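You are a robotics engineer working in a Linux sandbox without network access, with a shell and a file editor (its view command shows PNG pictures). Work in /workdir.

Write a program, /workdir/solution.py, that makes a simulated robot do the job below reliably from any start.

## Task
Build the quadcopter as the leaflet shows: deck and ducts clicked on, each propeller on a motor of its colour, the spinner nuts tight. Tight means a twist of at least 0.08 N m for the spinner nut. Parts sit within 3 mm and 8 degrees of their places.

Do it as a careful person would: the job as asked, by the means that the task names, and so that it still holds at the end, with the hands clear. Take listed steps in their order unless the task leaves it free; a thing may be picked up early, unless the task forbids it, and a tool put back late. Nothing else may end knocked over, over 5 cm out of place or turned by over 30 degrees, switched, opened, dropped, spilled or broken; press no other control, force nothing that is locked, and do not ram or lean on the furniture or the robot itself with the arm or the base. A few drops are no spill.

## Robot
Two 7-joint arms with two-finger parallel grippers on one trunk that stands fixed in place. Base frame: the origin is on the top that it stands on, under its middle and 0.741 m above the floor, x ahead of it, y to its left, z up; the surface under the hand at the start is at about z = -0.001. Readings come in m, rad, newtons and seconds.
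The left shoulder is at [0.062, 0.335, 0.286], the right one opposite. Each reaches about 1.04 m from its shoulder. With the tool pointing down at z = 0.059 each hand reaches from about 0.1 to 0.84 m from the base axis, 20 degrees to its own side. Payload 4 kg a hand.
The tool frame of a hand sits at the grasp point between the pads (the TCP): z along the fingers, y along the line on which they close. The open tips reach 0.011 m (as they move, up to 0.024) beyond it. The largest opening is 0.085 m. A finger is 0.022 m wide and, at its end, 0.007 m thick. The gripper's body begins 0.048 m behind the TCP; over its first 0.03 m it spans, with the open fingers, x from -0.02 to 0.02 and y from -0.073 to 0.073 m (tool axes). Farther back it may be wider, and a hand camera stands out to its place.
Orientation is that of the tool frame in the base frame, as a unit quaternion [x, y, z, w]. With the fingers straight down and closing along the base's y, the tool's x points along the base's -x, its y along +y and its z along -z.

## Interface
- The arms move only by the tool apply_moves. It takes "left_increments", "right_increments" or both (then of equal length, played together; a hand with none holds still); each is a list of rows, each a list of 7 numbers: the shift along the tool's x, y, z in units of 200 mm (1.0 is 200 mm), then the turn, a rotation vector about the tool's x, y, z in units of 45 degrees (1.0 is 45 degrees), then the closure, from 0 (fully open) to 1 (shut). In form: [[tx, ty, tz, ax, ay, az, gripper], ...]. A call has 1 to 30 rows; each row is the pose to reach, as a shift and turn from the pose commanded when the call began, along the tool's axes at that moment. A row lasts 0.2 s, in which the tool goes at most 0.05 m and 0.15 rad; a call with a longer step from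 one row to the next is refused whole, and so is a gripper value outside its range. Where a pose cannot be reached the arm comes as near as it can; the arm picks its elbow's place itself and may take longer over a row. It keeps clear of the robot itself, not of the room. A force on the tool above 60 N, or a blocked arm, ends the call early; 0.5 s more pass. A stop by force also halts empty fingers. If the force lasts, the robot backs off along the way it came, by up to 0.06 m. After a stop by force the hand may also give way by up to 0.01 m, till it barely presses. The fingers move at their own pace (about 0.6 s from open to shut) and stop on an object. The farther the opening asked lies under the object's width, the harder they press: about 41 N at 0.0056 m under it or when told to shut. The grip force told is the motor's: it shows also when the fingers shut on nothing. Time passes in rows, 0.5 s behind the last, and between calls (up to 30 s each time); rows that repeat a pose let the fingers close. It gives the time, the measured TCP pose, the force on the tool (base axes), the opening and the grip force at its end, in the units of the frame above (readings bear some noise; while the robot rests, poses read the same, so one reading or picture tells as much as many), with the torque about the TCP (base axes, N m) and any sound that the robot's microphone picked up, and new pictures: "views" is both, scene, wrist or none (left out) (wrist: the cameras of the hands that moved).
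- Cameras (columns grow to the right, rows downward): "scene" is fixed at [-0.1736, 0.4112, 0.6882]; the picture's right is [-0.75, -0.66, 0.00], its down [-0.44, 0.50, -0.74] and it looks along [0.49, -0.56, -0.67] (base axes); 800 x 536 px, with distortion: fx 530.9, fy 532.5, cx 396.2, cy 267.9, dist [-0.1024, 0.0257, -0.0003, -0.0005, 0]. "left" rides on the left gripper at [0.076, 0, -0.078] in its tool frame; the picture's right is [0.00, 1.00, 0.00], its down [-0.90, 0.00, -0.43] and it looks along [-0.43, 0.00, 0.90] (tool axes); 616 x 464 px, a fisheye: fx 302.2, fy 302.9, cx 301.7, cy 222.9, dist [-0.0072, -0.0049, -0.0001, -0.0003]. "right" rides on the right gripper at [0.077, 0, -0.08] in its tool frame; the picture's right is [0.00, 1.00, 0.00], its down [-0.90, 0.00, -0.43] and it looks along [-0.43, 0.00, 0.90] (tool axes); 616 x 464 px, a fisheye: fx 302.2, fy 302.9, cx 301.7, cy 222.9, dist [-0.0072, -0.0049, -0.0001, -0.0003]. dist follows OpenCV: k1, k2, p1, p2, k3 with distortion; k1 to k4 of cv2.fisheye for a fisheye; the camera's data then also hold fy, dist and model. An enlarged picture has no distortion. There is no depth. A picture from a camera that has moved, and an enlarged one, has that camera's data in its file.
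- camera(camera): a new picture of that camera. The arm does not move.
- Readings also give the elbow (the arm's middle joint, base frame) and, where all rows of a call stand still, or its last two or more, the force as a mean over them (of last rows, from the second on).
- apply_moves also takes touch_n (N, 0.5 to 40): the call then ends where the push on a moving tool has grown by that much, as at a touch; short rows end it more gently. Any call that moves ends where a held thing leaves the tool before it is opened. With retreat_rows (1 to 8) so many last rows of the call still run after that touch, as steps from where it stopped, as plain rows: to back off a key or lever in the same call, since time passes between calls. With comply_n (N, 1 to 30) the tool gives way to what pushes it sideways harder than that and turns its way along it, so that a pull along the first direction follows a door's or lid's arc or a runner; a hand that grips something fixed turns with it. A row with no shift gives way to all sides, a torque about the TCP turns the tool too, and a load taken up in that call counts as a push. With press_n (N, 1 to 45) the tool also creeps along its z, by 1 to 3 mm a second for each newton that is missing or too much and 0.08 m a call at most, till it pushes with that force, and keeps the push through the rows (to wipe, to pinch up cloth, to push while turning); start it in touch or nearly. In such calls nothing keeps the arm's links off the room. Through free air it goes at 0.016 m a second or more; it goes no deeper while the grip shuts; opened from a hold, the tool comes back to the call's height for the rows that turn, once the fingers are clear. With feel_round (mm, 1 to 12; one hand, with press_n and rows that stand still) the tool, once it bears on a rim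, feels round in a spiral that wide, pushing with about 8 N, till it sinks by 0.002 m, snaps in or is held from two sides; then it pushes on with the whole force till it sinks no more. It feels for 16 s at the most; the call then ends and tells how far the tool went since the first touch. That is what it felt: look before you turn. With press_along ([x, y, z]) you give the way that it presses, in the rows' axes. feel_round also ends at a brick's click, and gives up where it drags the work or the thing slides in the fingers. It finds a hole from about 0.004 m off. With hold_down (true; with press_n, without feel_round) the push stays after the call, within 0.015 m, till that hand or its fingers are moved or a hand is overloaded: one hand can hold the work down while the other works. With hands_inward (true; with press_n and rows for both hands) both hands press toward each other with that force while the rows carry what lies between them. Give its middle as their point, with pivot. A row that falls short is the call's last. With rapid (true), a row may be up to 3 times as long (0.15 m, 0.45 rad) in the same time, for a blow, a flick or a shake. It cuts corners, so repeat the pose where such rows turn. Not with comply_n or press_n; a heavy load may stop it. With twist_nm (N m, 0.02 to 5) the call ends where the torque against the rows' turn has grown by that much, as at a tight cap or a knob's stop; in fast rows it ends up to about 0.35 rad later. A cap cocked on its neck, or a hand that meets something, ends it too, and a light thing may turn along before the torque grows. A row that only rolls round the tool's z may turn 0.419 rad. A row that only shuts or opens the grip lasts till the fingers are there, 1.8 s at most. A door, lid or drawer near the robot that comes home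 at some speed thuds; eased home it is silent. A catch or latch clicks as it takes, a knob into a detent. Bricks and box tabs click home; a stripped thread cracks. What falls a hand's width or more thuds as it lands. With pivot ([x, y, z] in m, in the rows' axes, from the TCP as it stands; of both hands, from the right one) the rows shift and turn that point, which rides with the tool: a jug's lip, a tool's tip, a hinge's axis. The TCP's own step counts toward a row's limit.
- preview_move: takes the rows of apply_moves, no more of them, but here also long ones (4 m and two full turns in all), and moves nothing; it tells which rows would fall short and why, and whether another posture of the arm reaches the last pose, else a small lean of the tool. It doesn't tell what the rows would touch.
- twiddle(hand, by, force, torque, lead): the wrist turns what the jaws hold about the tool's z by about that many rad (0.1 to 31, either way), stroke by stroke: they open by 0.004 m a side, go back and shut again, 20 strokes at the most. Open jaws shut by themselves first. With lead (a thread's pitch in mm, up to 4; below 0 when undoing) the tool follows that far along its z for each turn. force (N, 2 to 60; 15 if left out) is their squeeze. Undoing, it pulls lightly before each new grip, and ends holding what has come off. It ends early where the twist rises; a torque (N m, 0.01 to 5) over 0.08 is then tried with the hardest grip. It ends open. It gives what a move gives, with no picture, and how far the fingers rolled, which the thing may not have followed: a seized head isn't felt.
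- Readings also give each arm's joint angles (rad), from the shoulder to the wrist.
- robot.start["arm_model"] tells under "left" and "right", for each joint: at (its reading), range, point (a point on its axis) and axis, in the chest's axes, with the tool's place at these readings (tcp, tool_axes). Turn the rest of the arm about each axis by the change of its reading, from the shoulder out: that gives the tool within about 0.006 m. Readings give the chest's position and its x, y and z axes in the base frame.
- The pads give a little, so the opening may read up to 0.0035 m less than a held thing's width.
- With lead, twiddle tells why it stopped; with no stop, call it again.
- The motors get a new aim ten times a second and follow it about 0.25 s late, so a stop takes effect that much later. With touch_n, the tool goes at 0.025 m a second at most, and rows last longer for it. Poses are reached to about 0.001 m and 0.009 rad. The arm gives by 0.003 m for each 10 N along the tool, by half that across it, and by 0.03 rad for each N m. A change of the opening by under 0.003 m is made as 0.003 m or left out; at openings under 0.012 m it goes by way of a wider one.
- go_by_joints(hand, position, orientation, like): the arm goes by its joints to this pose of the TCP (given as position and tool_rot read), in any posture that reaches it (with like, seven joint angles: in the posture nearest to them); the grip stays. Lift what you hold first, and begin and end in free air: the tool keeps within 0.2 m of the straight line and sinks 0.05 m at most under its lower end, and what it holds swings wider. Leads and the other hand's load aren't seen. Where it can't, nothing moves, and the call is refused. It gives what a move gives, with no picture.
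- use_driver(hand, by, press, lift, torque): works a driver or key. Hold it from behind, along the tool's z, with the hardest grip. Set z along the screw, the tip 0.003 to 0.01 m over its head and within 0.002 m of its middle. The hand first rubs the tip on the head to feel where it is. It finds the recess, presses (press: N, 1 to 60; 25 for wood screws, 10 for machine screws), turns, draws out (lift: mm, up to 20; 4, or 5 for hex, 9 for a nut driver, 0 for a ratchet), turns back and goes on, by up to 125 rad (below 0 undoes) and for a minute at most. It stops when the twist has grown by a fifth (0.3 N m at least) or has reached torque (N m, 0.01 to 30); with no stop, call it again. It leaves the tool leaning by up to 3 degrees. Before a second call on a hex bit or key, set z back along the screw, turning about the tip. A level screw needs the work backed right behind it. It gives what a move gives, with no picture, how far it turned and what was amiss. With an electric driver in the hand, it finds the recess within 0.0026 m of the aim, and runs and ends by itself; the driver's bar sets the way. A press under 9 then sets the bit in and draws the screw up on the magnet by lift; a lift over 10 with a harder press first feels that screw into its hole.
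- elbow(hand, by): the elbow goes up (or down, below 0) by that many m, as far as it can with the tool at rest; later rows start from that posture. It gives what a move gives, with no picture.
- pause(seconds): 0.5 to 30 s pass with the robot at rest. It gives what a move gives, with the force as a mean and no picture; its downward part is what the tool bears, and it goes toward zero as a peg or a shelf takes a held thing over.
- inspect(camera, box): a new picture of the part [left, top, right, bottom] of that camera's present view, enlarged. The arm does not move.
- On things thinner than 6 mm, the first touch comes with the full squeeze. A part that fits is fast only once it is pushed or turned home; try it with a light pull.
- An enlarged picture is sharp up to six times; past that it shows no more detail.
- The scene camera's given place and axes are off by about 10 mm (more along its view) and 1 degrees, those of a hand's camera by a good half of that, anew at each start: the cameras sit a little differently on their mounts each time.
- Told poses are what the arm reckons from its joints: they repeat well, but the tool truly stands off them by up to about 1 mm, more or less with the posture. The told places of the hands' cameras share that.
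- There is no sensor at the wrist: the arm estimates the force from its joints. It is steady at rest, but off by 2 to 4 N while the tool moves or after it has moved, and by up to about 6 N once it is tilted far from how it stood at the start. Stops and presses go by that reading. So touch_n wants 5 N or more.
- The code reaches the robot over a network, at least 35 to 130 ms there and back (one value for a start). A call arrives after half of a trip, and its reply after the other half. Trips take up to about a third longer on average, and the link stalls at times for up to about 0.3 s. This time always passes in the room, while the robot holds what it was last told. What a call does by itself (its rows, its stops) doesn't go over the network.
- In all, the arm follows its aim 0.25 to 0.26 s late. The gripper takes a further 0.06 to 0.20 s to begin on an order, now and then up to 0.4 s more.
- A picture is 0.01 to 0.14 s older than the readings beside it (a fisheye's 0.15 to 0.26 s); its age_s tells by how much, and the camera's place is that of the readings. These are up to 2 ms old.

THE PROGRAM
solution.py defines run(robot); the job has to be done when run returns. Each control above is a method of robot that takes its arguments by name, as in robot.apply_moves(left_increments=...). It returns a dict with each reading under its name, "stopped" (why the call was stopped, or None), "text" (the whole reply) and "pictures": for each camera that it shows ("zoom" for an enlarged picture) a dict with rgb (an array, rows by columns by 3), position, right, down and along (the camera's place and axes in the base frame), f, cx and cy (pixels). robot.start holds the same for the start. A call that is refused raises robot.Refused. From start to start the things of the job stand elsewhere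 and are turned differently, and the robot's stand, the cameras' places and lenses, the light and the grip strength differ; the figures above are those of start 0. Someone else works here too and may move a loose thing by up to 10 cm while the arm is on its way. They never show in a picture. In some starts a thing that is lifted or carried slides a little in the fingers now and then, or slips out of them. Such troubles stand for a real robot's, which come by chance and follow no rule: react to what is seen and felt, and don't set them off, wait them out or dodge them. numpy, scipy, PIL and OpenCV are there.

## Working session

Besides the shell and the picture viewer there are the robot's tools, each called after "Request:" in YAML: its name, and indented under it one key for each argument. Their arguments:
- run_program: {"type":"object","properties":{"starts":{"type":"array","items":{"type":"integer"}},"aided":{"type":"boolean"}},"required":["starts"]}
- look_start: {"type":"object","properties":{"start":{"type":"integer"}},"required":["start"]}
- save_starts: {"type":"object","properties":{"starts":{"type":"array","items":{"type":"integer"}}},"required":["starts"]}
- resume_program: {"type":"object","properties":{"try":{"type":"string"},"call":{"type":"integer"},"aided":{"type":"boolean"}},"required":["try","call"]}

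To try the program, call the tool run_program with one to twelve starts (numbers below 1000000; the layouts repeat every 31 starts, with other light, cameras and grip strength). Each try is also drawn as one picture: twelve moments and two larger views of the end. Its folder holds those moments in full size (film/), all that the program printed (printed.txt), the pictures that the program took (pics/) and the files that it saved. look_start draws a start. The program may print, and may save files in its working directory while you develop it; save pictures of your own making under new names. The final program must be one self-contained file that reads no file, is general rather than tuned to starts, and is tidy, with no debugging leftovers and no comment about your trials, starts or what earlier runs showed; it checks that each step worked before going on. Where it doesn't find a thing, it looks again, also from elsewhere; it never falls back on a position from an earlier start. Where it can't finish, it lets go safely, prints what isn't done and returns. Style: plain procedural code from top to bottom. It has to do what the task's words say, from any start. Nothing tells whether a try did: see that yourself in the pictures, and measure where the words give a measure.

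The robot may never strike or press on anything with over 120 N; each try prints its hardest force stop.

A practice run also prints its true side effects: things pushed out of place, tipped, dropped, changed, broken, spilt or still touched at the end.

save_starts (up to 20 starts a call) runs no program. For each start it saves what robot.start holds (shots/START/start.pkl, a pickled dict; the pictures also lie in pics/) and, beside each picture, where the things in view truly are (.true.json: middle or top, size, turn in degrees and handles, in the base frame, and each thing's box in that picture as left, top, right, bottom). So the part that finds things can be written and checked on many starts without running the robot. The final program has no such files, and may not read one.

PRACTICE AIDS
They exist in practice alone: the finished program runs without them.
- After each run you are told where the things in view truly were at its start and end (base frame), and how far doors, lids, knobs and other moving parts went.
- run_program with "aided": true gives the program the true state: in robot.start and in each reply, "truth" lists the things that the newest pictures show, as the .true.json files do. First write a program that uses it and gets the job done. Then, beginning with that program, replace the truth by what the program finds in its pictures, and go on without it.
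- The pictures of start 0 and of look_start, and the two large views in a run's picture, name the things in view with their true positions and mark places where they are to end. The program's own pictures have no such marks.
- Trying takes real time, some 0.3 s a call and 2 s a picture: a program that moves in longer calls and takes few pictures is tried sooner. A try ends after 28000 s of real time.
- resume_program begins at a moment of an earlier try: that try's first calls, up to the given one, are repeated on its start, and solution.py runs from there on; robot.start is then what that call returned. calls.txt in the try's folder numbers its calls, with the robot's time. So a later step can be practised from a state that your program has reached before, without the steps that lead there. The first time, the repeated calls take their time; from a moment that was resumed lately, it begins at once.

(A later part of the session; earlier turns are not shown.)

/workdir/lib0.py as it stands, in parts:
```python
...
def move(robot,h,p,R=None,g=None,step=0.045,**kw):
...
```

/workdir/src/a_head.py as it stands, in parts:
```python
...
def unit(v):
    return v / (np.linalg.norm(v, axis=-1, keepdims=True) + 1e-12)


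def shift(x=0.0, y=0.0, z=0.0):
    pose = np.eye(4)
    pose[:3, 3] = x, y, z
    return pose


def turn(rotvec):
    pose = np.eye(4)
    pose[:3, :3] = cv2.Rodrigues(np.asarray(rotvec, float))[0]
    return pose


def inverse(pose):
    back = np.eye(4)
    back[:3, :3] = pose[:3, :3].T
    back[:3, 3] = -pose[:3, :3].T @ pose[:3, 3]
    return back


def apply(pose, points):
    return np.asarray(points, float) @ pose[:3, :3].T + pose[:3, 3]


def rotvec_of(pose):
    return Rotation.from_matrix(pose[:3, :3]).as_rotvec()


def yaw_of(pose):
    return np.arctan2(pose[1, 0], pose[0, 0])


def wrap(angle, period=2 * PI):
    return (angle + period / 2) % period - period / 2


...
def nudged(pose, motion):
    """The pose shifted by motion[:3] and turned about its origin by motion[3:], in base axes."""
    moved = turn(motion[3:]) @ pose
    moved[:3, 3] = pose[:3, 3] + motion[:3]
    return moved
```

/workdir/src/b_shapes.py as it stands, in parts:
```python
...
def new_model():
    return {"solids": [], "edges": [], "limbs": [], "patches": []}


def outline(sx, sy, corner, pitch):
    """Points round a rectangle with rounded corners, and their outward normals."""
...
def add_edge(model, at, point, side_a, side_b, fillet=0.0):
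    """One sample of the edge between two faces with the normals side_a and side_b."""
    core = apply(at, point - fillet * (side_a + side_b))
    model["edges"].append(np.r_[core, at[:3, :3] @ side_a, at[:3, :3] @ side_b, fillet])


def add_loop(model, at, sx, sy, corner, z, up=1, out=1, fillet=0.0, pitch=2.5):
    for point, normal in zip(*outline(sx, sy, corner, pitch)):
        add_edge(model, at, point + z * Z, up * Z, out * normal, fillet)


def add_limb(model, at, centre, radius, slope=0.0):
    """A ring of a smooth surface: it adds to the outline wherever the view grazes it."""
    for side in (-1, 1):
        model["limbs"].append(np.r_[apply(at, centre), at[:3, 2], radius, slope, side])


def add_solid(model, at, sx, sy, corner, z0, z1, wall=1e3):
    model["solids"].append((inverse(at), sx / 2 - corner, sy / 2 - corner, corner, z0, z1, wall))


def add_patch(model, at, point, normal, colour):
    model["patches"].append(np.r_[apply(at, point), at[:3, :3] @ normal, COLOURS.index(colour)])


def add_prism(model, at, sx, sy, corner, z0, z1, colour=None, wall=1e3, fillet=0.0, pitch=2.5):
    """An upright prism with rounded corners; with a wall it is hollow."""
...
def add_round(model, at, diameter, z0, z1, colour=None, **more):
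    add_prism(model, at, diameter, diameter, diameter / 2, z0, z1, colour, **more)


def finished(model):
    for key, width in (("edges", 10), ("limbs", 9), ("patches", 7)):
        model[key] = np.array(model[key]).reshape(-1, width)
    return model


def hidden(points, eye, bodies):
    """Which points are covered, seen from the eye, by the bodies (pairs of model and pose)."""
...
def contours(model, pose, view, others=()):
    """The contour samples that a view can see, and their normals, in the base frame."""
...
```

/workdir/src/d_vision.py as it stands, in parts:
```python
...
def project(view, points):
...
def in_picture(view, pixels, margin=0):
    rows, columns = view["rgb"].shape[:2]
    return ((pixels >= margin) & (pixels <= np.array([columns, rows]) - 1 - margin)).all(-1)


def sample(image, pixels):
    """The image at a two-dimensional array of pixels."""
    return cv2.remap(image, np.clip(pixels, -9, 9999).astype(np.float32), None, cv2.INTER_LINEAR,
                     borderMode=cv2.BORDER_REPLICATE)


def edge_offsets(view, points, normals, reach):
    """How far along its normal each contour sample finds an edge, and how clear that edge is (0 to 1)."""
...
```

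View /workdir/tmp/m.png

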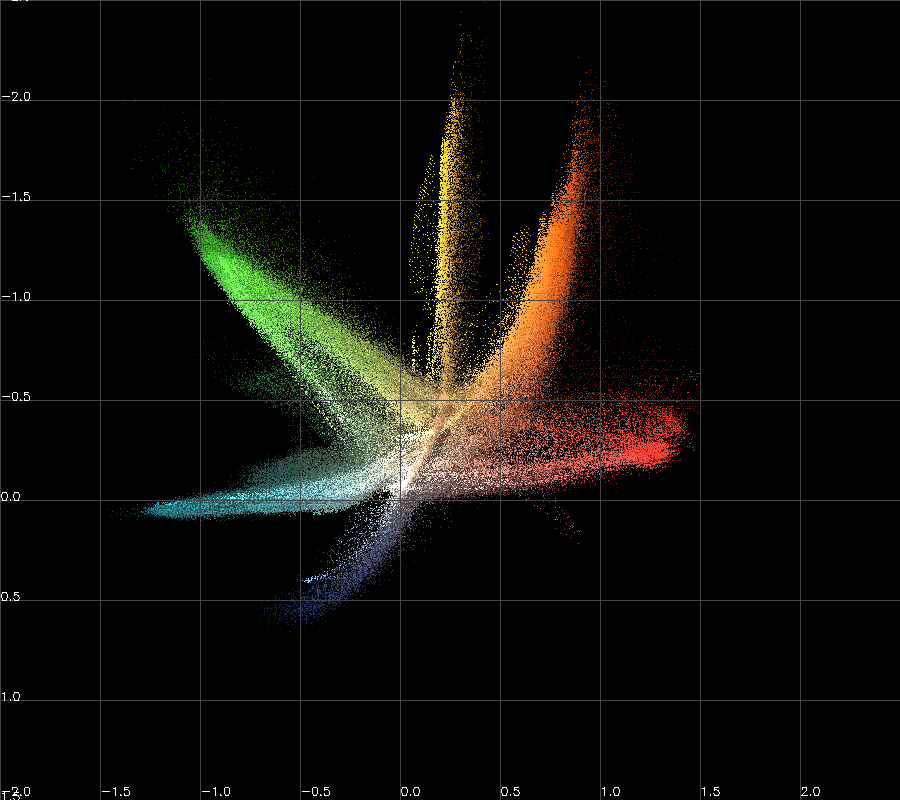

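```bash
cd /workdir; cat > src/c_parts.py <<'E'

# ---------------------------------------------------------------- the kit

HUES = {"red": (-15, 30, 0.55), "orange": (38, 70, 0.9), "yellow": (72, 98, 0.85), "green": (108, 140, 0.6),
        "board": (128, 168, 0.28), "teal": (166, 205, 0.3), "blue": (208, 265, 0.3)}
COLOURS = [*HUES, "grey", "wood"]
WOOD = np.array([0.19, -0.38])
HERE = np.eye(4)
MOTORS = [(68, 50, "orange"), (-68, 50, "green"), (-68, -50, "orange"), (68, -50, "green")]


def frame_model():
    model = new_model()
    add_prism(model, shift(0, -4), 44, 124, 3, 9, 12, "grey", fillet=1.0, pitch=5)
    for x, y, colour in MOTORS:
        at, i, j = shift(x, y), np.sign(x), np.sign(y)
        add_round(model, at, 34, 9, 12, fillet=1.0, pitch=5)
        add_prism(model, at @ turn(Z * np.arctan2(32 * j, 50 * i)) @ shift(-35), 50, 14.8, 0, 9, 12, fillet=1.0, pitch=5)
        add_round(model, at, 21.9, 12, 24.8, colour)
        add_solid(model, at, 18.4, 18.4, 9.2, 24.8, 27.1)
        add_loop(model, at, 18.5, 18.5, 9.25, 27.1)
        for point in outline(12, 12, 6, 3)[0]:
            add_patch(model, at, point + 27.1 * Z, Z, colour)
        add_solid(model, at, 4.6, 4.6, 2.3, 27.1, 42.3)
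        add_loop(model, at, 4.8, 4.8, 2.4, 43.0, fillet=1.4)
        for z in (37, 38, 39, 40, 41):
            add_limb(model, at, z * Z, 2.45)
        add_round(model, shift(15 * i, 4 + 34 * j), 6.3, 12, 37.9, "blue")
        add_round(model, shift(15 * i, 4 + 34 * j), 3.8, 37.9, 42.7)
        add_round(model, shift(15.25 * i, 4 + 15.25 * j), 6.2, 12, 15.6, "red")
        add_round(model, shift(15.25 * i, 4 + 15.25 * j), 2.8, 15.6, 22.7)
    add_tray(model, shift(0, -52), 20, 17, 12, 19.7)
    return finished(model)


def add_tray(model, at, sx, sy, floor, top):
    """Four walls with a lead-in round a pocket of sx by sy."""
    add_solid(model, at, sx + 6.2, sy + 6.2, 0, floor, top - 1.25, 3.1)
    add_solid(model, at, sx + 6.2, sy + 6.2, 0, floor, top, 1.5)
    add_loop(model, at, sx + 6.2, sy + 6.2, 0, top)
    add_loop(model, at, sx + 6.2, sy + 6.2, 0, floor + 0.3, -1)
    add_loop(model, at, sx, sy, 0, top - 1.25, 1, -1)
    add_loop(model, at, sx, sy, 0, floor + 0.3, -1, -1)


def camera_model():
    model = new_model()
    add_prism(model, HERE, 18.9, 16, 1, 0, 28, "yellow", fillet=1.0, pitch=1.5)
    add_round(model, shift(0, 0, 19) @ turn(X * PI / 2), 13.3, 8, 19, "grey", pitch=2)
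    return finished(model)


def board_model():
    model = new_model()
    add_prism(model, HERE, 38, 38, 3.2, 0, 1.9, "board", pitch=2)
    add_solid(model, HERE, 21.5, 22, 0, 1.9, 6.7)
    add_loop(model, HERE, 21.8, 22, 0, 2.2, -1)
    for i, j in itertools.product((-1, 1), repeat=2):
        add_loop(model, shift(15.25 * i, 15.25 * j), 3.8, 3.8, 1.9, 1.9, 1, -1)
        for z in (4, 6, 8, 10, 12):
            add_limb(model, HERE, [10.3 * i, 10.6 * j, z], 0.45)
    for x in (-10, -6, -2, 2, 6, 10):
        add_solid(model, shift(x), 1.4, 22, 0, 6.7, 14.1)
        add_loop(model, shift(x), 1.4, 22, 0, 14.1, pitch=4.5)
        add_patch(model, shift(x), 14.1 * Z, Z, "grey")
    return finished(model)


def deck_model():
    model = new_model()
    add_prism(model, HERE, 42.1, 80.1, 3.3, 0, 2.5, "grey")
    add_tray(model, HERE, 31, 53, 2.5, 13.75)
    for i, j in itertools.product((-1, 1), repeat=2):
        add_loop(model, shift(15 * i, 34 * j), 4.6, 4.6, 2.3, 2.5, 1, -1)
    for point in outline(34, 56, 0, 6)[0]:
        add_patch(model, HERE, point + 13.75 * Z, Z, "grey")
    return finished(model)


def battery_model():
    model = new_model()
    add_prism(model, HERE, 30.1, 52, 1.75, 0, 28, fillet=1.75)
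    for j in (-1, 1):
        for x in range(-12, 13, 3):
            add_edge(model, HERE, np.array([x, 11.7 * j, 28.1]), Z, j * Y)
        for a, y in itertools.product((-9, 0, 9), (15, 22)):
            add_patch(model, HERE, [a, j * y, 28], Z, "red")
            add_patch(model, HERE, [a, j * 26, y - 4], j * Y, "red")
            for i in (-1, 1):
                add_patch(model, HERE, [15 * i, j * y, 14 + a], i * X, "red")
        for a in (-9, 0, 9):
            add_patch(model, HERE, [a, 9 * j, 28], Z, "grey")
            add_patch(model, HERE, [15 * j, a, 20], j * X, "grey")
    return finished(model)


def duct_model():
    model = new_model()
    add_solid(model, HERE, 84, 84, 42, 0, 12, 1.9)
    add_solid(model, HERE, 85, 85, 42.5, 12, 22, 1.2)
    add_solid(model, HERE, 87, 87, 43.5, 22, 26.5, 1.2)
    add_loop(model, HERE, 88, 88, 44, 26.9, pitch=3.5)
    add_loop(model, HERE, 80, 80, 40, 0, -1, -1, pitch=3.5)
    add_loop(model, HERE, 84, 84, 42, 0, -1, pitch=3.5)
    add_round(model, HERE, 30, 0, 6.6, "teal", wall=3.65, pitch=2)
    for point, normal in zip(*outline(86, 86, 43, 10)):
        add_patch(model, HERE, point + 26.9 * Z, Z, "teal")
        add_patch(model, HERE, point + 14 * Z - 2 * normal, -normal, "teal")
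    for k in range(4):
        add_prism(model, turn(Z * k * PI / 2) @ shift(27.5), 26, 6, 0, 0.2, 3.4, "teal", pitch=3)
    return finished(model)


def propeller_model(colour, twist):
    model = new_model()
    add_round(model, HERE, 13.95, 0, 8.3, colour, pitch=1.2)
    add_loop(model, HERE, 5.1, 5.1, 2.55, 8.3, 1, -1, pitch=1)
    for k in range(2):
        at = turn(Z * k * PI) @ shift(21.3, 0, 4.1) @ turn(X * twist)
        add_solid(model, at, 33, 10, 5, -0.5, 0)
        for a in np.arange(-130, 131, 10) * DEG:
            add_edge(model, at, np.array([17 * np.cos(a), 6.75 * np.sin(a), 0]), Z,
                     unit(np.array([6.75 * np.cos(a), 17 * np.sin(a), 0])))
        for x, y in itertools.product((-9, -3, 3, 9, 13), (-2.5, 2.5)):
            add_patch(model, at, [x, y, 0.3], Z, colour)
    return finished(model)


def nut_model():
    model = new_model()
    add_round(model, HERE, 16.35, 0, 12, pitch=1.2)
    add_loop(model, HERE, 5.2, 5.2, 2.6, 0, -1, -1)
    for a in np.arange(6, 84, 7) * DEG:
        add_limb(model, HERE, (12 + 9.45 * np.sin(a)) * Z, 7.55 * np.cos(a), 0.8 * np.tan(a))
    for diameter, top in ((14, 14.5), (11.5, 17.5), (7, 20)):
        add_solid(model, HERE, diameter, diameter, diameter / 2, 12, top)
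    for normal in outline(8, 8, 4, 2)[1]:
        for radius, z, slope in ((8.2, 3, 0), (8.2, 9, 0), (7.2, 15, 0.3), (5.2, 19, 0.9)):
            add_patch(model, HERE, radius * normal + z * Z, unit(normal + slope * Z), "grey")
    return finished(model)


def grip(axis, width, centre, span, floor, ledge=False):
    """Two opposite faces to hold: their middle, half extent (across, up), and the lowest place for the finger tips.

    The floor always counts where the part has a ledge there, and otherwise only when it is set into its seat.
    """
    return {"axis": axis, "width": width, "centre": np.array(centre, float), "span": span, "floor": floor, "ledge": ledge}


def kind(title, model, count, symmetry, radius, height, colour, area, grips, rests=(), lead=0.0, slant=0):
    """Radius and height bound the part; area is that of its colour from above; lead is how far it sinks into its
    seat; slant is how far the hand may lean (degrees) while seating it; rests are the ways it can lie."""
    return {"title": title, "model": model, "count": count, "symmetry": symmetry, "radius": radius, "height": height,
            "colour": colour, "area": area, "grips": grips, "rests": [HERE, *rests], "lead": lead, "slant": slant}


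def lying(rotvec, height, middle):
    return shift(0, 0, height) @ turn(rotvec) @ shift(0, 0, -middle)


KINDS = {
    "frame": kind("frame", frame_model(), 1, 1, 102, 44, None, None, [grip(X, 44, (0, 0, 10), (8, 2), 4)]),
    "camera": kind("camera", camera_model(), 1, 1, 20, 28, "yellow", (200, 1500),
                   [grip(X, 19, (0, 0, 14), (7, 13), 11), grip(Y, 27.5, (0, -5.7, 19), (4, 4), 11)],
                   [lying(Y * PI / 2, 9.5, 14), lying(-Y * PI / 2, 9.5, 14), lying(-X * PI / 2, 8, 14), lying(Y * PI, 14, 14)],
                   lead=8, slant=30),
    "board": kind("flight board", board_model(), 1, 2, 26, 14, "board", (500, 2000),
                  [grip(X, 21.6, (0, 0, 9), (10, 4), 5, True), grip(Y, 22, (0, 0, 9), (10, 4), 5, True)], lead=7.5, slant=20),
    "deck": kind("deck", deck_model(), 1, 2, 45, 14, "grey", (2000, 5500),
                 [grip(X, 37.2, (0, 0, 9), (10, 4), 3.8, True), grip(Y, 59.2, (0, 0, 9), (10, 4), 3.8, True)], lead=6),
    "battery": kind("battery", battery_model(), 1, 2, 30, 28, "red", (900, 4200),
                    [grip(X, 30, (0, 0, 14), (12, 12), 14.5), grip(Y, 52, (0, 0, 14), (12, 12), 14.5)],
                    [lying(Y * PI / 2, 15, 14), lying(X * PI / 2, 26, 14)], lead=11.5, slant=20),
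    "duct": kind("duct", duct_model(), 4, 4, 44, 27, "teal", None,
                 [grip(axis, 30, (0, 0, 5.6), (3, 1), 3.8, True) for axis in (X, Y)], lead=15),
    "orange": kind("orange propeller", propeller_model("orange", 16.7 * DEG), 2, 2, 38, 8.3, "orange", (480, 1300),
                   [grip(Y, 14, (0, 0, 4.5), (2, 3), 1.3)], [shift(0, 0, 16.1)], lead=16.5, slant=40),
    "green": kind("green propeller", propeller_model("green", -16.7 * DEG), 2, 2, 38, 8.3, "green", (480, 1300),
                  [grip(Y, 14, (0, 0, 4.5), (2, 3), 1.3)], [shift(0, 0, 16.1)], lead=16.5, slant=40),
    "nut": kind("spinner nut", nut_model(), 4, 12, 12, 21.4, "grey", (70, 650),
                [grip(axis, 16.3, (0, 0, 6), (1.5, 5.5), 3) for axis in outline(8, 8, 4, 2)[1][:6] @ turn(Z * PI / 12)[:3, :3]],
                [lying(Y * PI / 2, 8.15, 10.7)], lead=8),
}

E
cat >> src/d_vision.py <<'E'

def chroma(rgb):
    level = np.log(cv2.GaussianBlur(rgb.astype(np.float32), (0, 0), 0.9) + 4)
    return level[..., [0, 2]] - level[..., [1]]


def colour_cast(rgb):
    """How far a camera's colours are off, judged by the wooden top that fills most of its picture."""
    values = chroma(rgb)[rgb.max(2) > 45]
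    wood = WOOD
    for radius in (0.2, 0.15, 0.1, 0.1):
        near = values[np.linalg.norm(values - wood, axis=1) < radius]
        wood = np.median(near, 0) if len(near) else wood
    return wood - WOOD


def colour_mask(view, colour):
    if "masks" not in view:
        a, b = np.moveaxis(chroma(view["rgb"]) - np.float32(view["cast"]), 2, 0)
        hue, depth = (np.degrees(np.arctan2(-b, a)) + 60) % 360 - 60, np.hypot(a, b)
        warm, stray = 0.45 * a - 0.89 * b, np.abs(0.89 * a + 0.45 * b)
        lit = cv2.blur(view["rgb"].max(2), (3, 3)) > 16
        masks = {name: lit & (hue > low) & (hue < high) & (depth > least) for name, (low, high, least) in HUES.items()}
        masks["grey"] = (warm < 0.26) & (depth < 0.33)
        masks["wood"] = lit & (warm > 0.29) & (warm < 0.85) & (stray < 0.14)
        view["masks"] = {name: mask.astype(np.uint8) * 255 for name, mask in masks.items()}
    return view["masks"][colour]


def visible_patches(model, pose, view, others=()):
    eye = view["pose"][:3, 3]
    points, normals = apply(pose, model["patches"][:, :3]), model["patches"][:, 3:6] @ pose[:3, :3].T
    seen = ((unit(eye - points) * normals).sum(1) > 0.35) & (normals[:, 2] > -0.2) & in_picture(view, project(view, points))
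    seen[seen] = ~hidden((points + 0.5 * normals)[seen], eye, [(model, pose), *others, *view["bodies"]])
    return points[seen], model["patches"][seen, 6].astype(int)


def colour_match(view, points, colours):
    """The share of the patches that show their colour; points holds one row of places for each trial."""
    total = np.zeros(len(points))
    for index in set(colours):
        total += sample(colour_mask(view, COLOURS[index]), project(view, points[:, colours == index])).sum(1) / 255
    return total / max(len(colours), 1)


def edge_directions(view, blur):
    """A picture of the edges' doubled direction, widened by blur pixels so that near misses still score."""
    level = cv2.GaussianBlur(np.log(view["rgb"].astype(np.float32) + 14), (0, 0), blur)
    light = level.mean(2, keepdims=True)
    level = 0.58 * light + 1.7 * (level - light)
    gx, gy = (cv2.Sobel(level, -1, *order) * (2.5 * blur / 8) for order in ((1, 0), (0, 1)))
    xx, yy, xy = (gx * gx).sum(2), (gy * gy).sum(2), (gx * gy).sum(2)
    peak = cv2.dilate(xx + yy, np.ones((2 * int(2 * blur) + 1,) * 2, np.uint8))
    return (np.stack([xx - yy, 2 * xy], -1) / (np.sqrt(peak * (xx + yy)) + 0.12 ** 2)[..., None]).astype(np.float32)


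def search(model, guesses, view, reach, step, axes=(X, Y), others=(), keep=3):
    """Slides each guess over a grid along two axes and returns the poses that suit the picture best."""
    pixel = np.linalg.norm(guesses[0][:3, 3] - view["pose"][:3, 3]) / view["f"]
    directions = edge_directions(view, max(1.0, 0.55 * step / pixel))
    ticks = np.arange(-np.ceil(reach / step), np.ceil(reach / step) + 1) * step
    grid = np.array([a * axes[0] + b * axes[1] for a in ticks for b in ticks if np.hypot(a, b) <= reach + step])[:, None]
    found = []
    for guess in guesses:
        points, normals = contours(model, guess, view, others)
        if len(points) < 12:
            continue
        stride = len(points) // 160 + 1
        points, normals = points[::stride], normals[::stride]
        nx, ny = unit(project(view, points + normals) - project(view, points)).T
        seen = sample(directions, project(view, points + grid))
        score = np.maximum(seen[..., 0] * (nx * nx - ny * ny) + seen[..., 1] * 2 * nx * ny, 0).mean(1)
        patches, colours = visible_patches(model, guess, view, others)
        score += 0.6 * colour_match(view, patches + grid, colours)
        found.append((score.max(), shift(*grid[score.argmax(), 0]) @ guess))
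    best = []
    for _, pose in sorted(found, key=lambda entry: -entry[0]):
        if all(gap(pose, other)[0] > 4 or gap(pose, other)[1] > 20 * DEG for other in best):
            best.append(pose)
        if len(best) == keep:
            break
    return best


def fit(model, pose, views, spread, axes=HERE, others=(), reaches=(1.5, 0.9, 0.55, 0.35)):
    """Draws the model onto the edges in the views. Spread is how far (mm, then degrees) it is expected to move.

    Returns the pose, the shares of the edges and of the colours that agree, and what the pictures alone tell.
    """
    first = pose
    basis = np.kron(np.eye(2), axes[:3, :3])
    prior = basis @ np.diag((np.array(spread) * [1, 1, 1, DEG, DEG, DEG]) ** -2.0) @ basis.T
    for reach in reaches:
        rows, offsets, clear, scales = [], [], [], []
        for view in views:
            points, normals = contours(model, pose, view, others)
            if len(points) >= 12:
                pixel = np.median(np.linalg.norm(points - view["pose"][:3, 3], axis=1)) / view["f"]
                offset, clarity = edge_offsets(view, points, normals, max(reach, 2.2 * pixel))
                rows.append(np.hstack([normals, np.cross(points - pose[:3, 3], normals)]))
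                offsets.append(offset)
                clear.append(clarity)
                scales.append(np.full(len(points), max(reach, 2.2 * pixel)))
        if not rows:
            return {"pose": first, "edges": 0.0, "colours": 0.0, "score": 0.0, "certainty": np.zeros((6, 6))}
        rows, offsets, clear, scales = np.vstack(rows), np.hstack(offsets), np.hstack(clear), np.hstack(scales)
        back = np.r_[first[:3, 3] - pose[:3, 3], rotvec_of(first @ inverse(pose))]
        motion = np.zeros(6)
        for softness in (1, 0.7, 0.5, 0.4, 0.4, 0.4):
            weights = clear / (1 + ((offsets - rows @ motion) / (softness * scales)) ** 2) ** 2 / (0.12 + 0.25 * scales) ** 2
            certainty = rows.T @ (rows * weights[:, None])
            motion = np.linalg.solve(certainty + prior, rows.T @ (weights * offsets) + prior @ back)
        pose = nudged(pose, motion)
    edges = np.mean((clear > 0.3) * np.exp(-((offsets - rows @ motion) / (0.8 * scales)) ** 2))
    patches = [(view, *visible_patches(model, pose, view, others)) for view in views]
    agreeing = sum(len(colours) * colour_match(view, points[None], colours)[0] for view, points, colours in patches)
    colours = agreeing / max(1, sum(len(entry[2]) for entry in patches))
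    return {"pose": pose, "edges": edges, "colours": colours, "score": edges * min(1.0, 0.3 + colours), "certainty": certainty}


def best_fit(model, poses, views, spread, **more):
    fits = [fit(model, pose, views, spread, **more) for pose in poses]
    return max(fits, key=lambda result: result["score"], default={"score": 0.0, "edges": 0.0, "colours": 0.0})

E
cat > src/e_arms.py <<'E'

# ---------------------------------------------------------------- what is known of the robot and the room

world = {}


def note(reply):
    """Keeps the readings of a reply."""
    world["readings"].update({key: value for key, value in reply.items() if key != "pictures"})
    return reply


def reading(hand, name):
    return np.array(world["readings"][f"{hand}_{name}"], float)


def tool_pose(hand):
    return shift(*1000 * reading(hand, "position")) @ turn(Rotation.from_quat(reading(hand, "tool_rot")).as_rotvec())


def opening_of(hand):
    return 1000 * float(reading(hand, "opening"))


def joints_of(hand):
    return reading(hand, "joint angles")


def other_hand(hand):
    return "left" if hand == "right" else "right"


def told_pose(picture):
    axes = Rotation.from_matrix(np.array([picture["right"], picture["down"], picture["along"]]).T)
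    return shift(*1000 * np.array(picture["position"])) @ turn(axes.as_rotvec())


def set_up(robot):
    world.clear()
    world.update(robot=robot, readings={}, arms={}, things=[], views=[], fixtures=[], room=None, clutter=None, table=0.0)
    note(robot.start)
    chest = shift(*1000 * np.array(robot.start["chest position"]))
    chest[:3, :3] = np.array(robot.start["chest axes"]).T
    for hand in HANDS:
        told, picture = robot.start["arm_model"][hand], robot.start["pictures"][hand]
        world["arms"][hand] = {
            "at": np.array(told["at"]), "range": np.array(told["range"]), "tool": tool_pose(hand),
            "points": apply(chest, 1000 * np.array(told["point"])), "axes": unit(np.array(told["axis"]) @ chest[:3, :3].T),
            "lens": picture, "mount": inverse(tool_pose(hand)) @ told_pose(picture), "error": np.eye(4),
            "cast": colour_cast(picture["rgb"]), "table": 0.0, "closure": 0.0, "load": None, "parked": False}


# ---------------------------------------------------------------- reach

def forward(hand, joints):
    """For rows of joint angles: the tool's poses, and a point on each joint's axis with that axis."""
    arm = world["arms"][hand]
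    change = np.atleast_2d(joints) - arm["at"]
    steps = np.tile(np.eye(4), (len(change), 7, 1, 1))
    steps[..., :3, :3] = Rotation.from_rotvec((change[..., None] * arm["axes"]).reshape(-1, 3)).as_matrix().reshape(-1, 7, 3, 3)
    steps[..., :3, 3] = arm["points"] - np.einsum("nkij,kj->nki", steps[..., :3, :3], arm["points"])
    for k in range(1, 7):
        steps[:, k] = steps[:, k - 1] @ steps[:, k]
    points = np.einsum("nkij,kj->nki", steps[..., :3, :3], arm["points"]) + steps[..., :3, 3]
    return steps[:, 6] @ arm["tool"], points, np.einsum("nkij,kj->nki", steps[..., :3, :3], arm["axes"])


def shoulder_of(hand):
    points = world["arms"][hand]["points"]
    return np.r_[points[0, :2], points[1, 2]]


def in_reach(hand, pose):
    wrist = apply(pose, -309.5 * Z) - shoulder_of(hand)
    return 262 < np.linalg.norm(wrist) < 722 and np.hypot(*wrist[:2]) > 150


def posture(hand, pose):
    """Joint angles with the elbow up that put the tool at the pose, or None."""
    if not in_reach(hand, pose):
        return None
    arm = world["arms"][hand]
    wrist = apply(pose, -309.5 * Z) - shoulder_of(hand)
    span, bearing = np.linalg.norm(wrist), np.arctan2(wrist[1], wrist[0])
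    lean = np.arccos(wrist[2] / span) - np.arccos((421 ** 2 + span ** 2 - 314 ** 2) / (2 * 421 * span))
    bend = np.arccos((span ** 2 - 421 ** 2 - 314 ** 2) / (2 * 421 * 314))
    sense = np.sign(arm["axes"][0, 2])
    joints = np.array([sense * bearing, lean, 0, bend, 0, PI - lean - bend, sense * wrap(yaw_of(pose) - bearing)])
    dislike = np.array([0, 0, 1, 0, 0.08, 0, 0])
    for _ in range(30):
        tool, points, axes = (value[0] for value in forward(hand, joints))
        error = np.r_[(pose[:3, 3] - tool[:3, 3]) / 300, rotvec_of(pose @ inverse(tool))]
        jacobian = np.hstack([np.cross(axes, tool[:3, 3] - points) / 300, axes]).T
        step = np.linalg.solve(jacobian.T @ jacobian + 2e-4 * np.diag(dislike + 0.1), jacobian.T @ error - 2e-4 * dislike * joints)
        joints = joints + step * min(1, 0.5 / (np.abs(step).max() + 1e-9))
        if np.abs(step).max() < 0.004:
            break
    joints[6] = wrap(joints[6])
    room = np.array([0.2, 0.05, 2.2, 0.04, 0.5, 0.06, 0.25])
    inside = (joints > arm["range"][:, 0] + room) & (joints < arm["range"][:, 1] - room)
    return joints if inside.all() and np.linalg.norm(error) < 0.01 else None


def pointing(yaw, tilt=0.0):
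    """The tool pointing down with its camera toward yaw; a tilt above zero brings the camera on top."""
    return turn(Z * yaw) @ turn(X * PI) @ turn(Y * tilt)


# ---------------------------------------------------------------- keeping clear

def tip_reach(opening):
    """How far the finger tips stand beyond the TCP."""
    return np.sqrt(57.15 ** 2 - (opening / 2 - 5.4) ** 2) - 32.4


def hand_balls(opening):
    """Balls (x, y, z, radius) that fill the gripper in the tool's axes; fingers first."""
    half, tip, balls = opening / 2, tip_reach(opening), []
    for side in (-1, 1):
        balls += [(x, side * (half + y), tip - 1, 1) for x in (-10, -5, 0, 5, 10) for y in (1, 6)]
        balls += [(x, side * (half + 3.5), tip - z, 3.5) for x in (-7.5, 7.5) for z in (5, 11, 18, 26, 34)]
        balls += [(0, side * (half + 6.5), tip - z, 6) for z in (10, 20, 30)]
    for side in (-1, 1):
        balls += [(x, side * (half + y), tip - z, 9) for x in (-7, 7) for y, z in ((9, 45), (25, 51))]
        balls += [(0, side * (half / 2 + 45), tip / 2 - 64, 15), (0, side * 58, -76, 16), (0, side * (half / 2 + 10), -58, 20)]
        balls += [(0, side * 25, -85, 22), (57, side * 30, -158, 22)]
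    balls += [(-41, 0, -93, 20), (-41, 0, -112, 20), (83, 0, -97, 22), (55, 0, -114, 12), (57, 0, -158, 22)]
    return np.array(balls + [(0, 0, -z, 41) for z in (125, 160, 200, 240, 275)], float)


def arm_balls(hand, joints, opening):
    """For rows of joint angles: the centres of the balls that fill hand and arm, and their radii; the base last."""
    tools, points, axes = forward(hand, joints)
    balls = hand_balls(opening)
    centres, radii = [np.einsum("nij,kj->nki", tools[:, :3, :3], balls[:, :3]) + tools[:, None, :3, 3]], list(balls[:, 3])
    for joint, radius in ((5, 42), (3, 50), (1, 50)):
        centres += [points[:, [joint]] + side * 22 * axes[:, [joint]] for side in (-1, 1)]
        radii += [radius] * 2
        if joint > 1:
            centres += [points[:, [joint]] * (1 - t) + points[:, [joint - 2]] * t for t in np.arange(1, 7) / 7]
            radii += [radius] * 6
    centres += [np.tile([*shoulder_of(hand)[:2], z], (len(tools), 1, 1)) for z in range(240, 0, -30)]
    return np.concatenate(centres, 1), np.array(radii + [49] * 8)


def distance_to(model, pose, points):
    local = apply(inverse(pose), points)
    nearest = np.full(len(points), 1e4)
    for at, hx, hy, corner, z0, z1, wall in model["solids"]:
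        x, y, z = apply(at, local).T
        dx, dy, dz = np.abs(x) - hx, np.abs(y) - hy, np.maximum(z0 - z, z - z1)
        side = np.hypot(np.maximum(dx, 0), np.maximum(dy, 0)) + np.minimum(np.maximum(dx, dy), 0) - corner
        side = np.maximum(side, -side - wall)
        nearest = np.minimum(nearest, np.hypot(np.maximum(side, 0), np.maximum(dz, 0)) + np.minimum(np.maximum(side, dz), 0))
    return nearest


def stand_model():
    """The camera mast between the arms and the plates under them."""
    model = new_model()
    add_solid(model, HERE, 112, 112, 56, -20, 100)
    add_solid(model, shift(-30), 190, 64, 10, 60, 135)
    add_solid(model, shift(0, 0, 80) @ turn(-Y * 15 * DEG), 60, 60, 30, 0, 700)
    add_solid(model, shift(-130), 200, 200, 30, 700, 950)
    for hand in HANDS:
        add_solid(model, shift(*shoulder_of(hand)[:2]), 102, 102, 0, -20, 1)
    return finished(model)


def middle_of(thing, pose=None):
    return apply(thing["pose"] if pose is None else pose, KINDS[thing["kind"]]["height"] / 2 * Z)


def clutter_distance(points):
    """The distance to whatever else stands on the table; its height is not known, so it counts as tall."""
    if world["clutter"] is None:
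        return points[:, 2] - world["table"] - 135
    sideways = ndimage.map_coordinates(world["clutter"], ((points[:, :2] - MAP_CORNER) / CELL).T, order=1, mode="nearest")
    return np.maximum(sideways, points[:, 2] - world["table"] - 135)


def clearance(hand, joints, opening, load=None, ignore=(), berth=1.0):
    """For rows of joint angles: the room (mm) beyond the margins that arm, hand and load have. Below zero is too near.

    Berth is the margin of the fingers and the load to the parts; the load is a thing and its pose in the tool's axes.
    """
    centres, radii = arm_balls(hand, joints, opening)
    base, centres, radii = centres[:, -10:], centres[:, :-12], radii[:-12]
    slack = np.where(radii > 41, 20.0, np.where(radii > 8, 3.0, 0.0))
    if load:
        rim = apply(load[1], KINDS[load[0]["kind"]]["model"]["edges"][::5, :3])
        tools = forward(hand, joints)[0]
        centres = np.concatenate([np.einsum("nij,kj->nki", tools[:, :3, :3], rim) + tools[:, None, :3, 3], centres], 1)
        radii, slack = np.r_[np.zeros(len(rim)), radii], np.r_[np.zeros(len(rim)), slack]
    own = np.linalg.norm(centres[:, :, None] - base[:, None], axis=3).min(2) - 58 + np.where(radii > 42, 1e3, slack)
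    points, sizes = centres.reshape(-1, 3), np.tile(radii + slack, len(centres))
    room = np.minimum(own.ravel(), points[:, 2] - world["arms"][hand]["table"] + 2 - berth)
    room = np.minimum(room, clutter_distance(points) - berth)
    for model, pose, margin in world["fixtures"]:
        room = np.minimum(room, distance_to(model, pose, points) - max(margin, min(berth, 8)))
    for thing in world["things"]:
        if not any(thing is skipped for skipped in ignore) and thing["state"] != "held":
            near = np.linalg.norm(points - middle_of(thing), axis=1) < KINDS[thing["kind"]]["radius"] + sizes + berth + 30
            if near.any():
                room[near] = np.minimum(room[near], distance_to(KINDS[thing["kind"]]["model"], thing["pose"], points[near]) - berth)
    rival = other_hand(hand)
    theirs, their_radii = arm_balls(rival, joints_of(rival), opening_of(rival))
    large = sizes > 5
    apart = np.linalg.norm(points[large, None] - theirs[0, their_radii > 5], axis=2) - their_radii[their_radii > 5]
    room[large] = np.minimum(room[large], apart.min(1) - 20)
    return (room - sizes).reshape(len(centres), -1).min(1)


def clear_posture(hand, pose, opening, load=None, ignore=(), berth=1.0):
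    joints = posture(hand, pose)
    return joints if joints is not None and clearance(hand, joints, opening, load, ignore, berth)[0] >= 0 else None


def between(a, b, step=0.04):
    weights = np.array([1, 1, 0.6, 1, 0.5, 0.5, 0.25])
    return np.linspace(a, b, int(np.abs((b - a) * weights).max() / step) + 3)


def find_route(hand, goal):
    """Postures from the present one to the goal with a free straight way from each to the next, or None."""
    start, opening, load = joints_of(hand), opening_of(hand), world["arms"][hand]["load"]
    tight = np.minimum(clearance(hand, [start, goal], opening, load, berth=10) - 1.5, 0)

    def free(a, b):
        path = between(a, b)
        ramp = np.clip(1.5 - np.arange(len(path)) / 5, 0, 1)
        least = np.minimum(tight[0] * ramp * (a is start), tight[1] * ramp[::-1] * (b is goal))
        return (clearance(hand, path, opening, load, berth=10) >= least).all()

    if free(start, goal):
        return [start, goal]
    ends, dice = forward(hand, [start, goal, (start + goal) / 2])[0], np.random.default_rng(0)
    vias = [shift(0, 0, z) @ end for z in (35, 80, 160) for end in ends]
    for k in range(120):
        aside = np.r_[dice.normal(0, 40 + k, 2), dice.uniform(20, 120 + 2 * k), 0, 0, dice.normal(0, 0.4)]
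        end = ends[k % 3] if k % 2 else shift(*ends[k % 3][:3, 3]) @ pointing(yaw_of(ends[k % 3]))
        vias.append(nudged(end, aside))
    heads, tails = [[start]], [[goal]]
    for via in vias:
        joints = clear_posture(hand, via, opening, load, berth=10)
        if joints is None:
            continue
        head = next((way for way in heads[:8] if free(way[-1], joints)), None)
        tail = next((way for way in tails[:8] if free(joints, way[0])), None)
        if head and tail:
            return [*head, joints, *tail]
        if head:
            heads.append([*head, joints])
        if tail:
            tails.append([joints, *tail])
    return None


# ---------------------------------------------------------------- moving

def rows_to(hand, poses):
    back = inverse(tool_pose(hand))
    return [[*map(float, (back @ pose)[:3, 3] / 200), *map(float, rotvec_of(back @ pose) / (PI / 4)),
             world["arms"][hand]["closure"]] for pose in poses]


def send(hand, poses, **options):
    """Takes the tool through the poses; the reply tells if it was stopped."""
    for first in range(0, len(poses), 24):
        rows = rows_to(hand, poses[first:first + 24])
        reply = note(world["robot"].apply_moves(**{f"{hand}_increments": rows}, **options))
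        if reply["stopped"] or gap(tool_pose(hand), poses[:first + 24][-1])[0] > 8:
            break
    return reply


def line_to(hand, pose, step):
    start = tool_pose(hand)
    distance, angle = gap(start, pose)
    count = int(max(distance / step, angle / 0.1)) + 1
    motion = np.r_[pose[:3, 3] - start[:3, 3], rotvec_of(pose @ inverse(start))]
    return [nudged(start, motion * (k + 1) / count) for k in range(count)]


def glide(hand, pose, step=15.0, **options):
    return send(hand, line_to(hand, pose, step) + [pose, pose], **options)


def settle(hand, pose, tolerance=0.2):
    """Goes to the pose and corrects until the readings agree with it."""
    for _ in range(3):
        distance, angle = gap(tool_pose(hand), pose)
        if distance < tolerance and angle < 0.006:
            break
        if glide(hand, pose)["stopped"]:
            return False
    return gap(tool_pose(hand), pose)[0] < 1.5


def set_opening(hand, opening):
    world["arms"][hand]["closure"] = float(np.clip(1 - opening / 85.5, 0, 1))
    return send(hand, [tool_pose(hand)] * 2)


def adopt(hand, joints):
    """Lets the arm take up a posture by its joints."""
    pose = forward(hand, joints)[0][0]
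    try:
        note(world["robot"].go_by_joints(hand=hand, position=(pose[:3, 3] / 1000).tolist(), like=joints.tolist(),
                                         orientation=Rotation.from_matrix(pose[:3, :3]).as_quat().tolist()))
    except world["robot"].Refused:
        return False
    return True


def travel(hand, pose):
    """Takes the tool to a pose in free air along a way that keeps clear of everything known."""
    world["arms"][hand]["parked"] = False
    goal = posture(hand, pose)
    for _ in range(3):
        route = None if goal is None else find_route(hand, goal)
        if route is None:
            return False
        poses = [tool_pose(hand)]
        for tool in forward(hand, np.vstack([between(a, b, 0.004) for a, b in zip(route, route[1:])]))[0]:
            distance, angle = gap(poses[-1], tool)
            if distance > min(32, 10 * len(poses), 6 + 0.6 * gap(tool, pose)[0]) or angle > 0.105:
                poses.append(tool)
        if send(hand, poses[1:] + [pose] * 3)["stopped"]:
            return False
        distance, angle = gap(tool_pose(hand), pose)
        elbows = forward(hand, [goal, joints_of(hand)])[1][:, 3]
        astray = np.linalg.norm(elbows[0] - elbows[1]) > 60 or np.abs(joints_of(hand) - goal)[4:].max() > 0.9
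        if distance < 25 and angle < 0.15 and astray:
            adopt(hand, goal)
        if distance < 4 and angle < 0.03:
            return True
    return False


def park(hand):
    """Puts an arm where it is out of the other one's way."""
    arm = world["arms"][hand]
    place = shoulder_of(hand) * [1, 1, 0] + ([290, 70, 340] if hand == "left" else [330, 70, 580])
    if not arm["parked"]:
        arm["parked"] = any(travel(hand, shift(*(place + aside * Y)) @ pointing(0.2)) for aside in (0, 60, 120)
                            if clear_posture(hand, shift(*(place + aside * Y)) @ pointing(0.2), 85) is not None)
    return arm["parked"]

E
```

```text
(no output)
```

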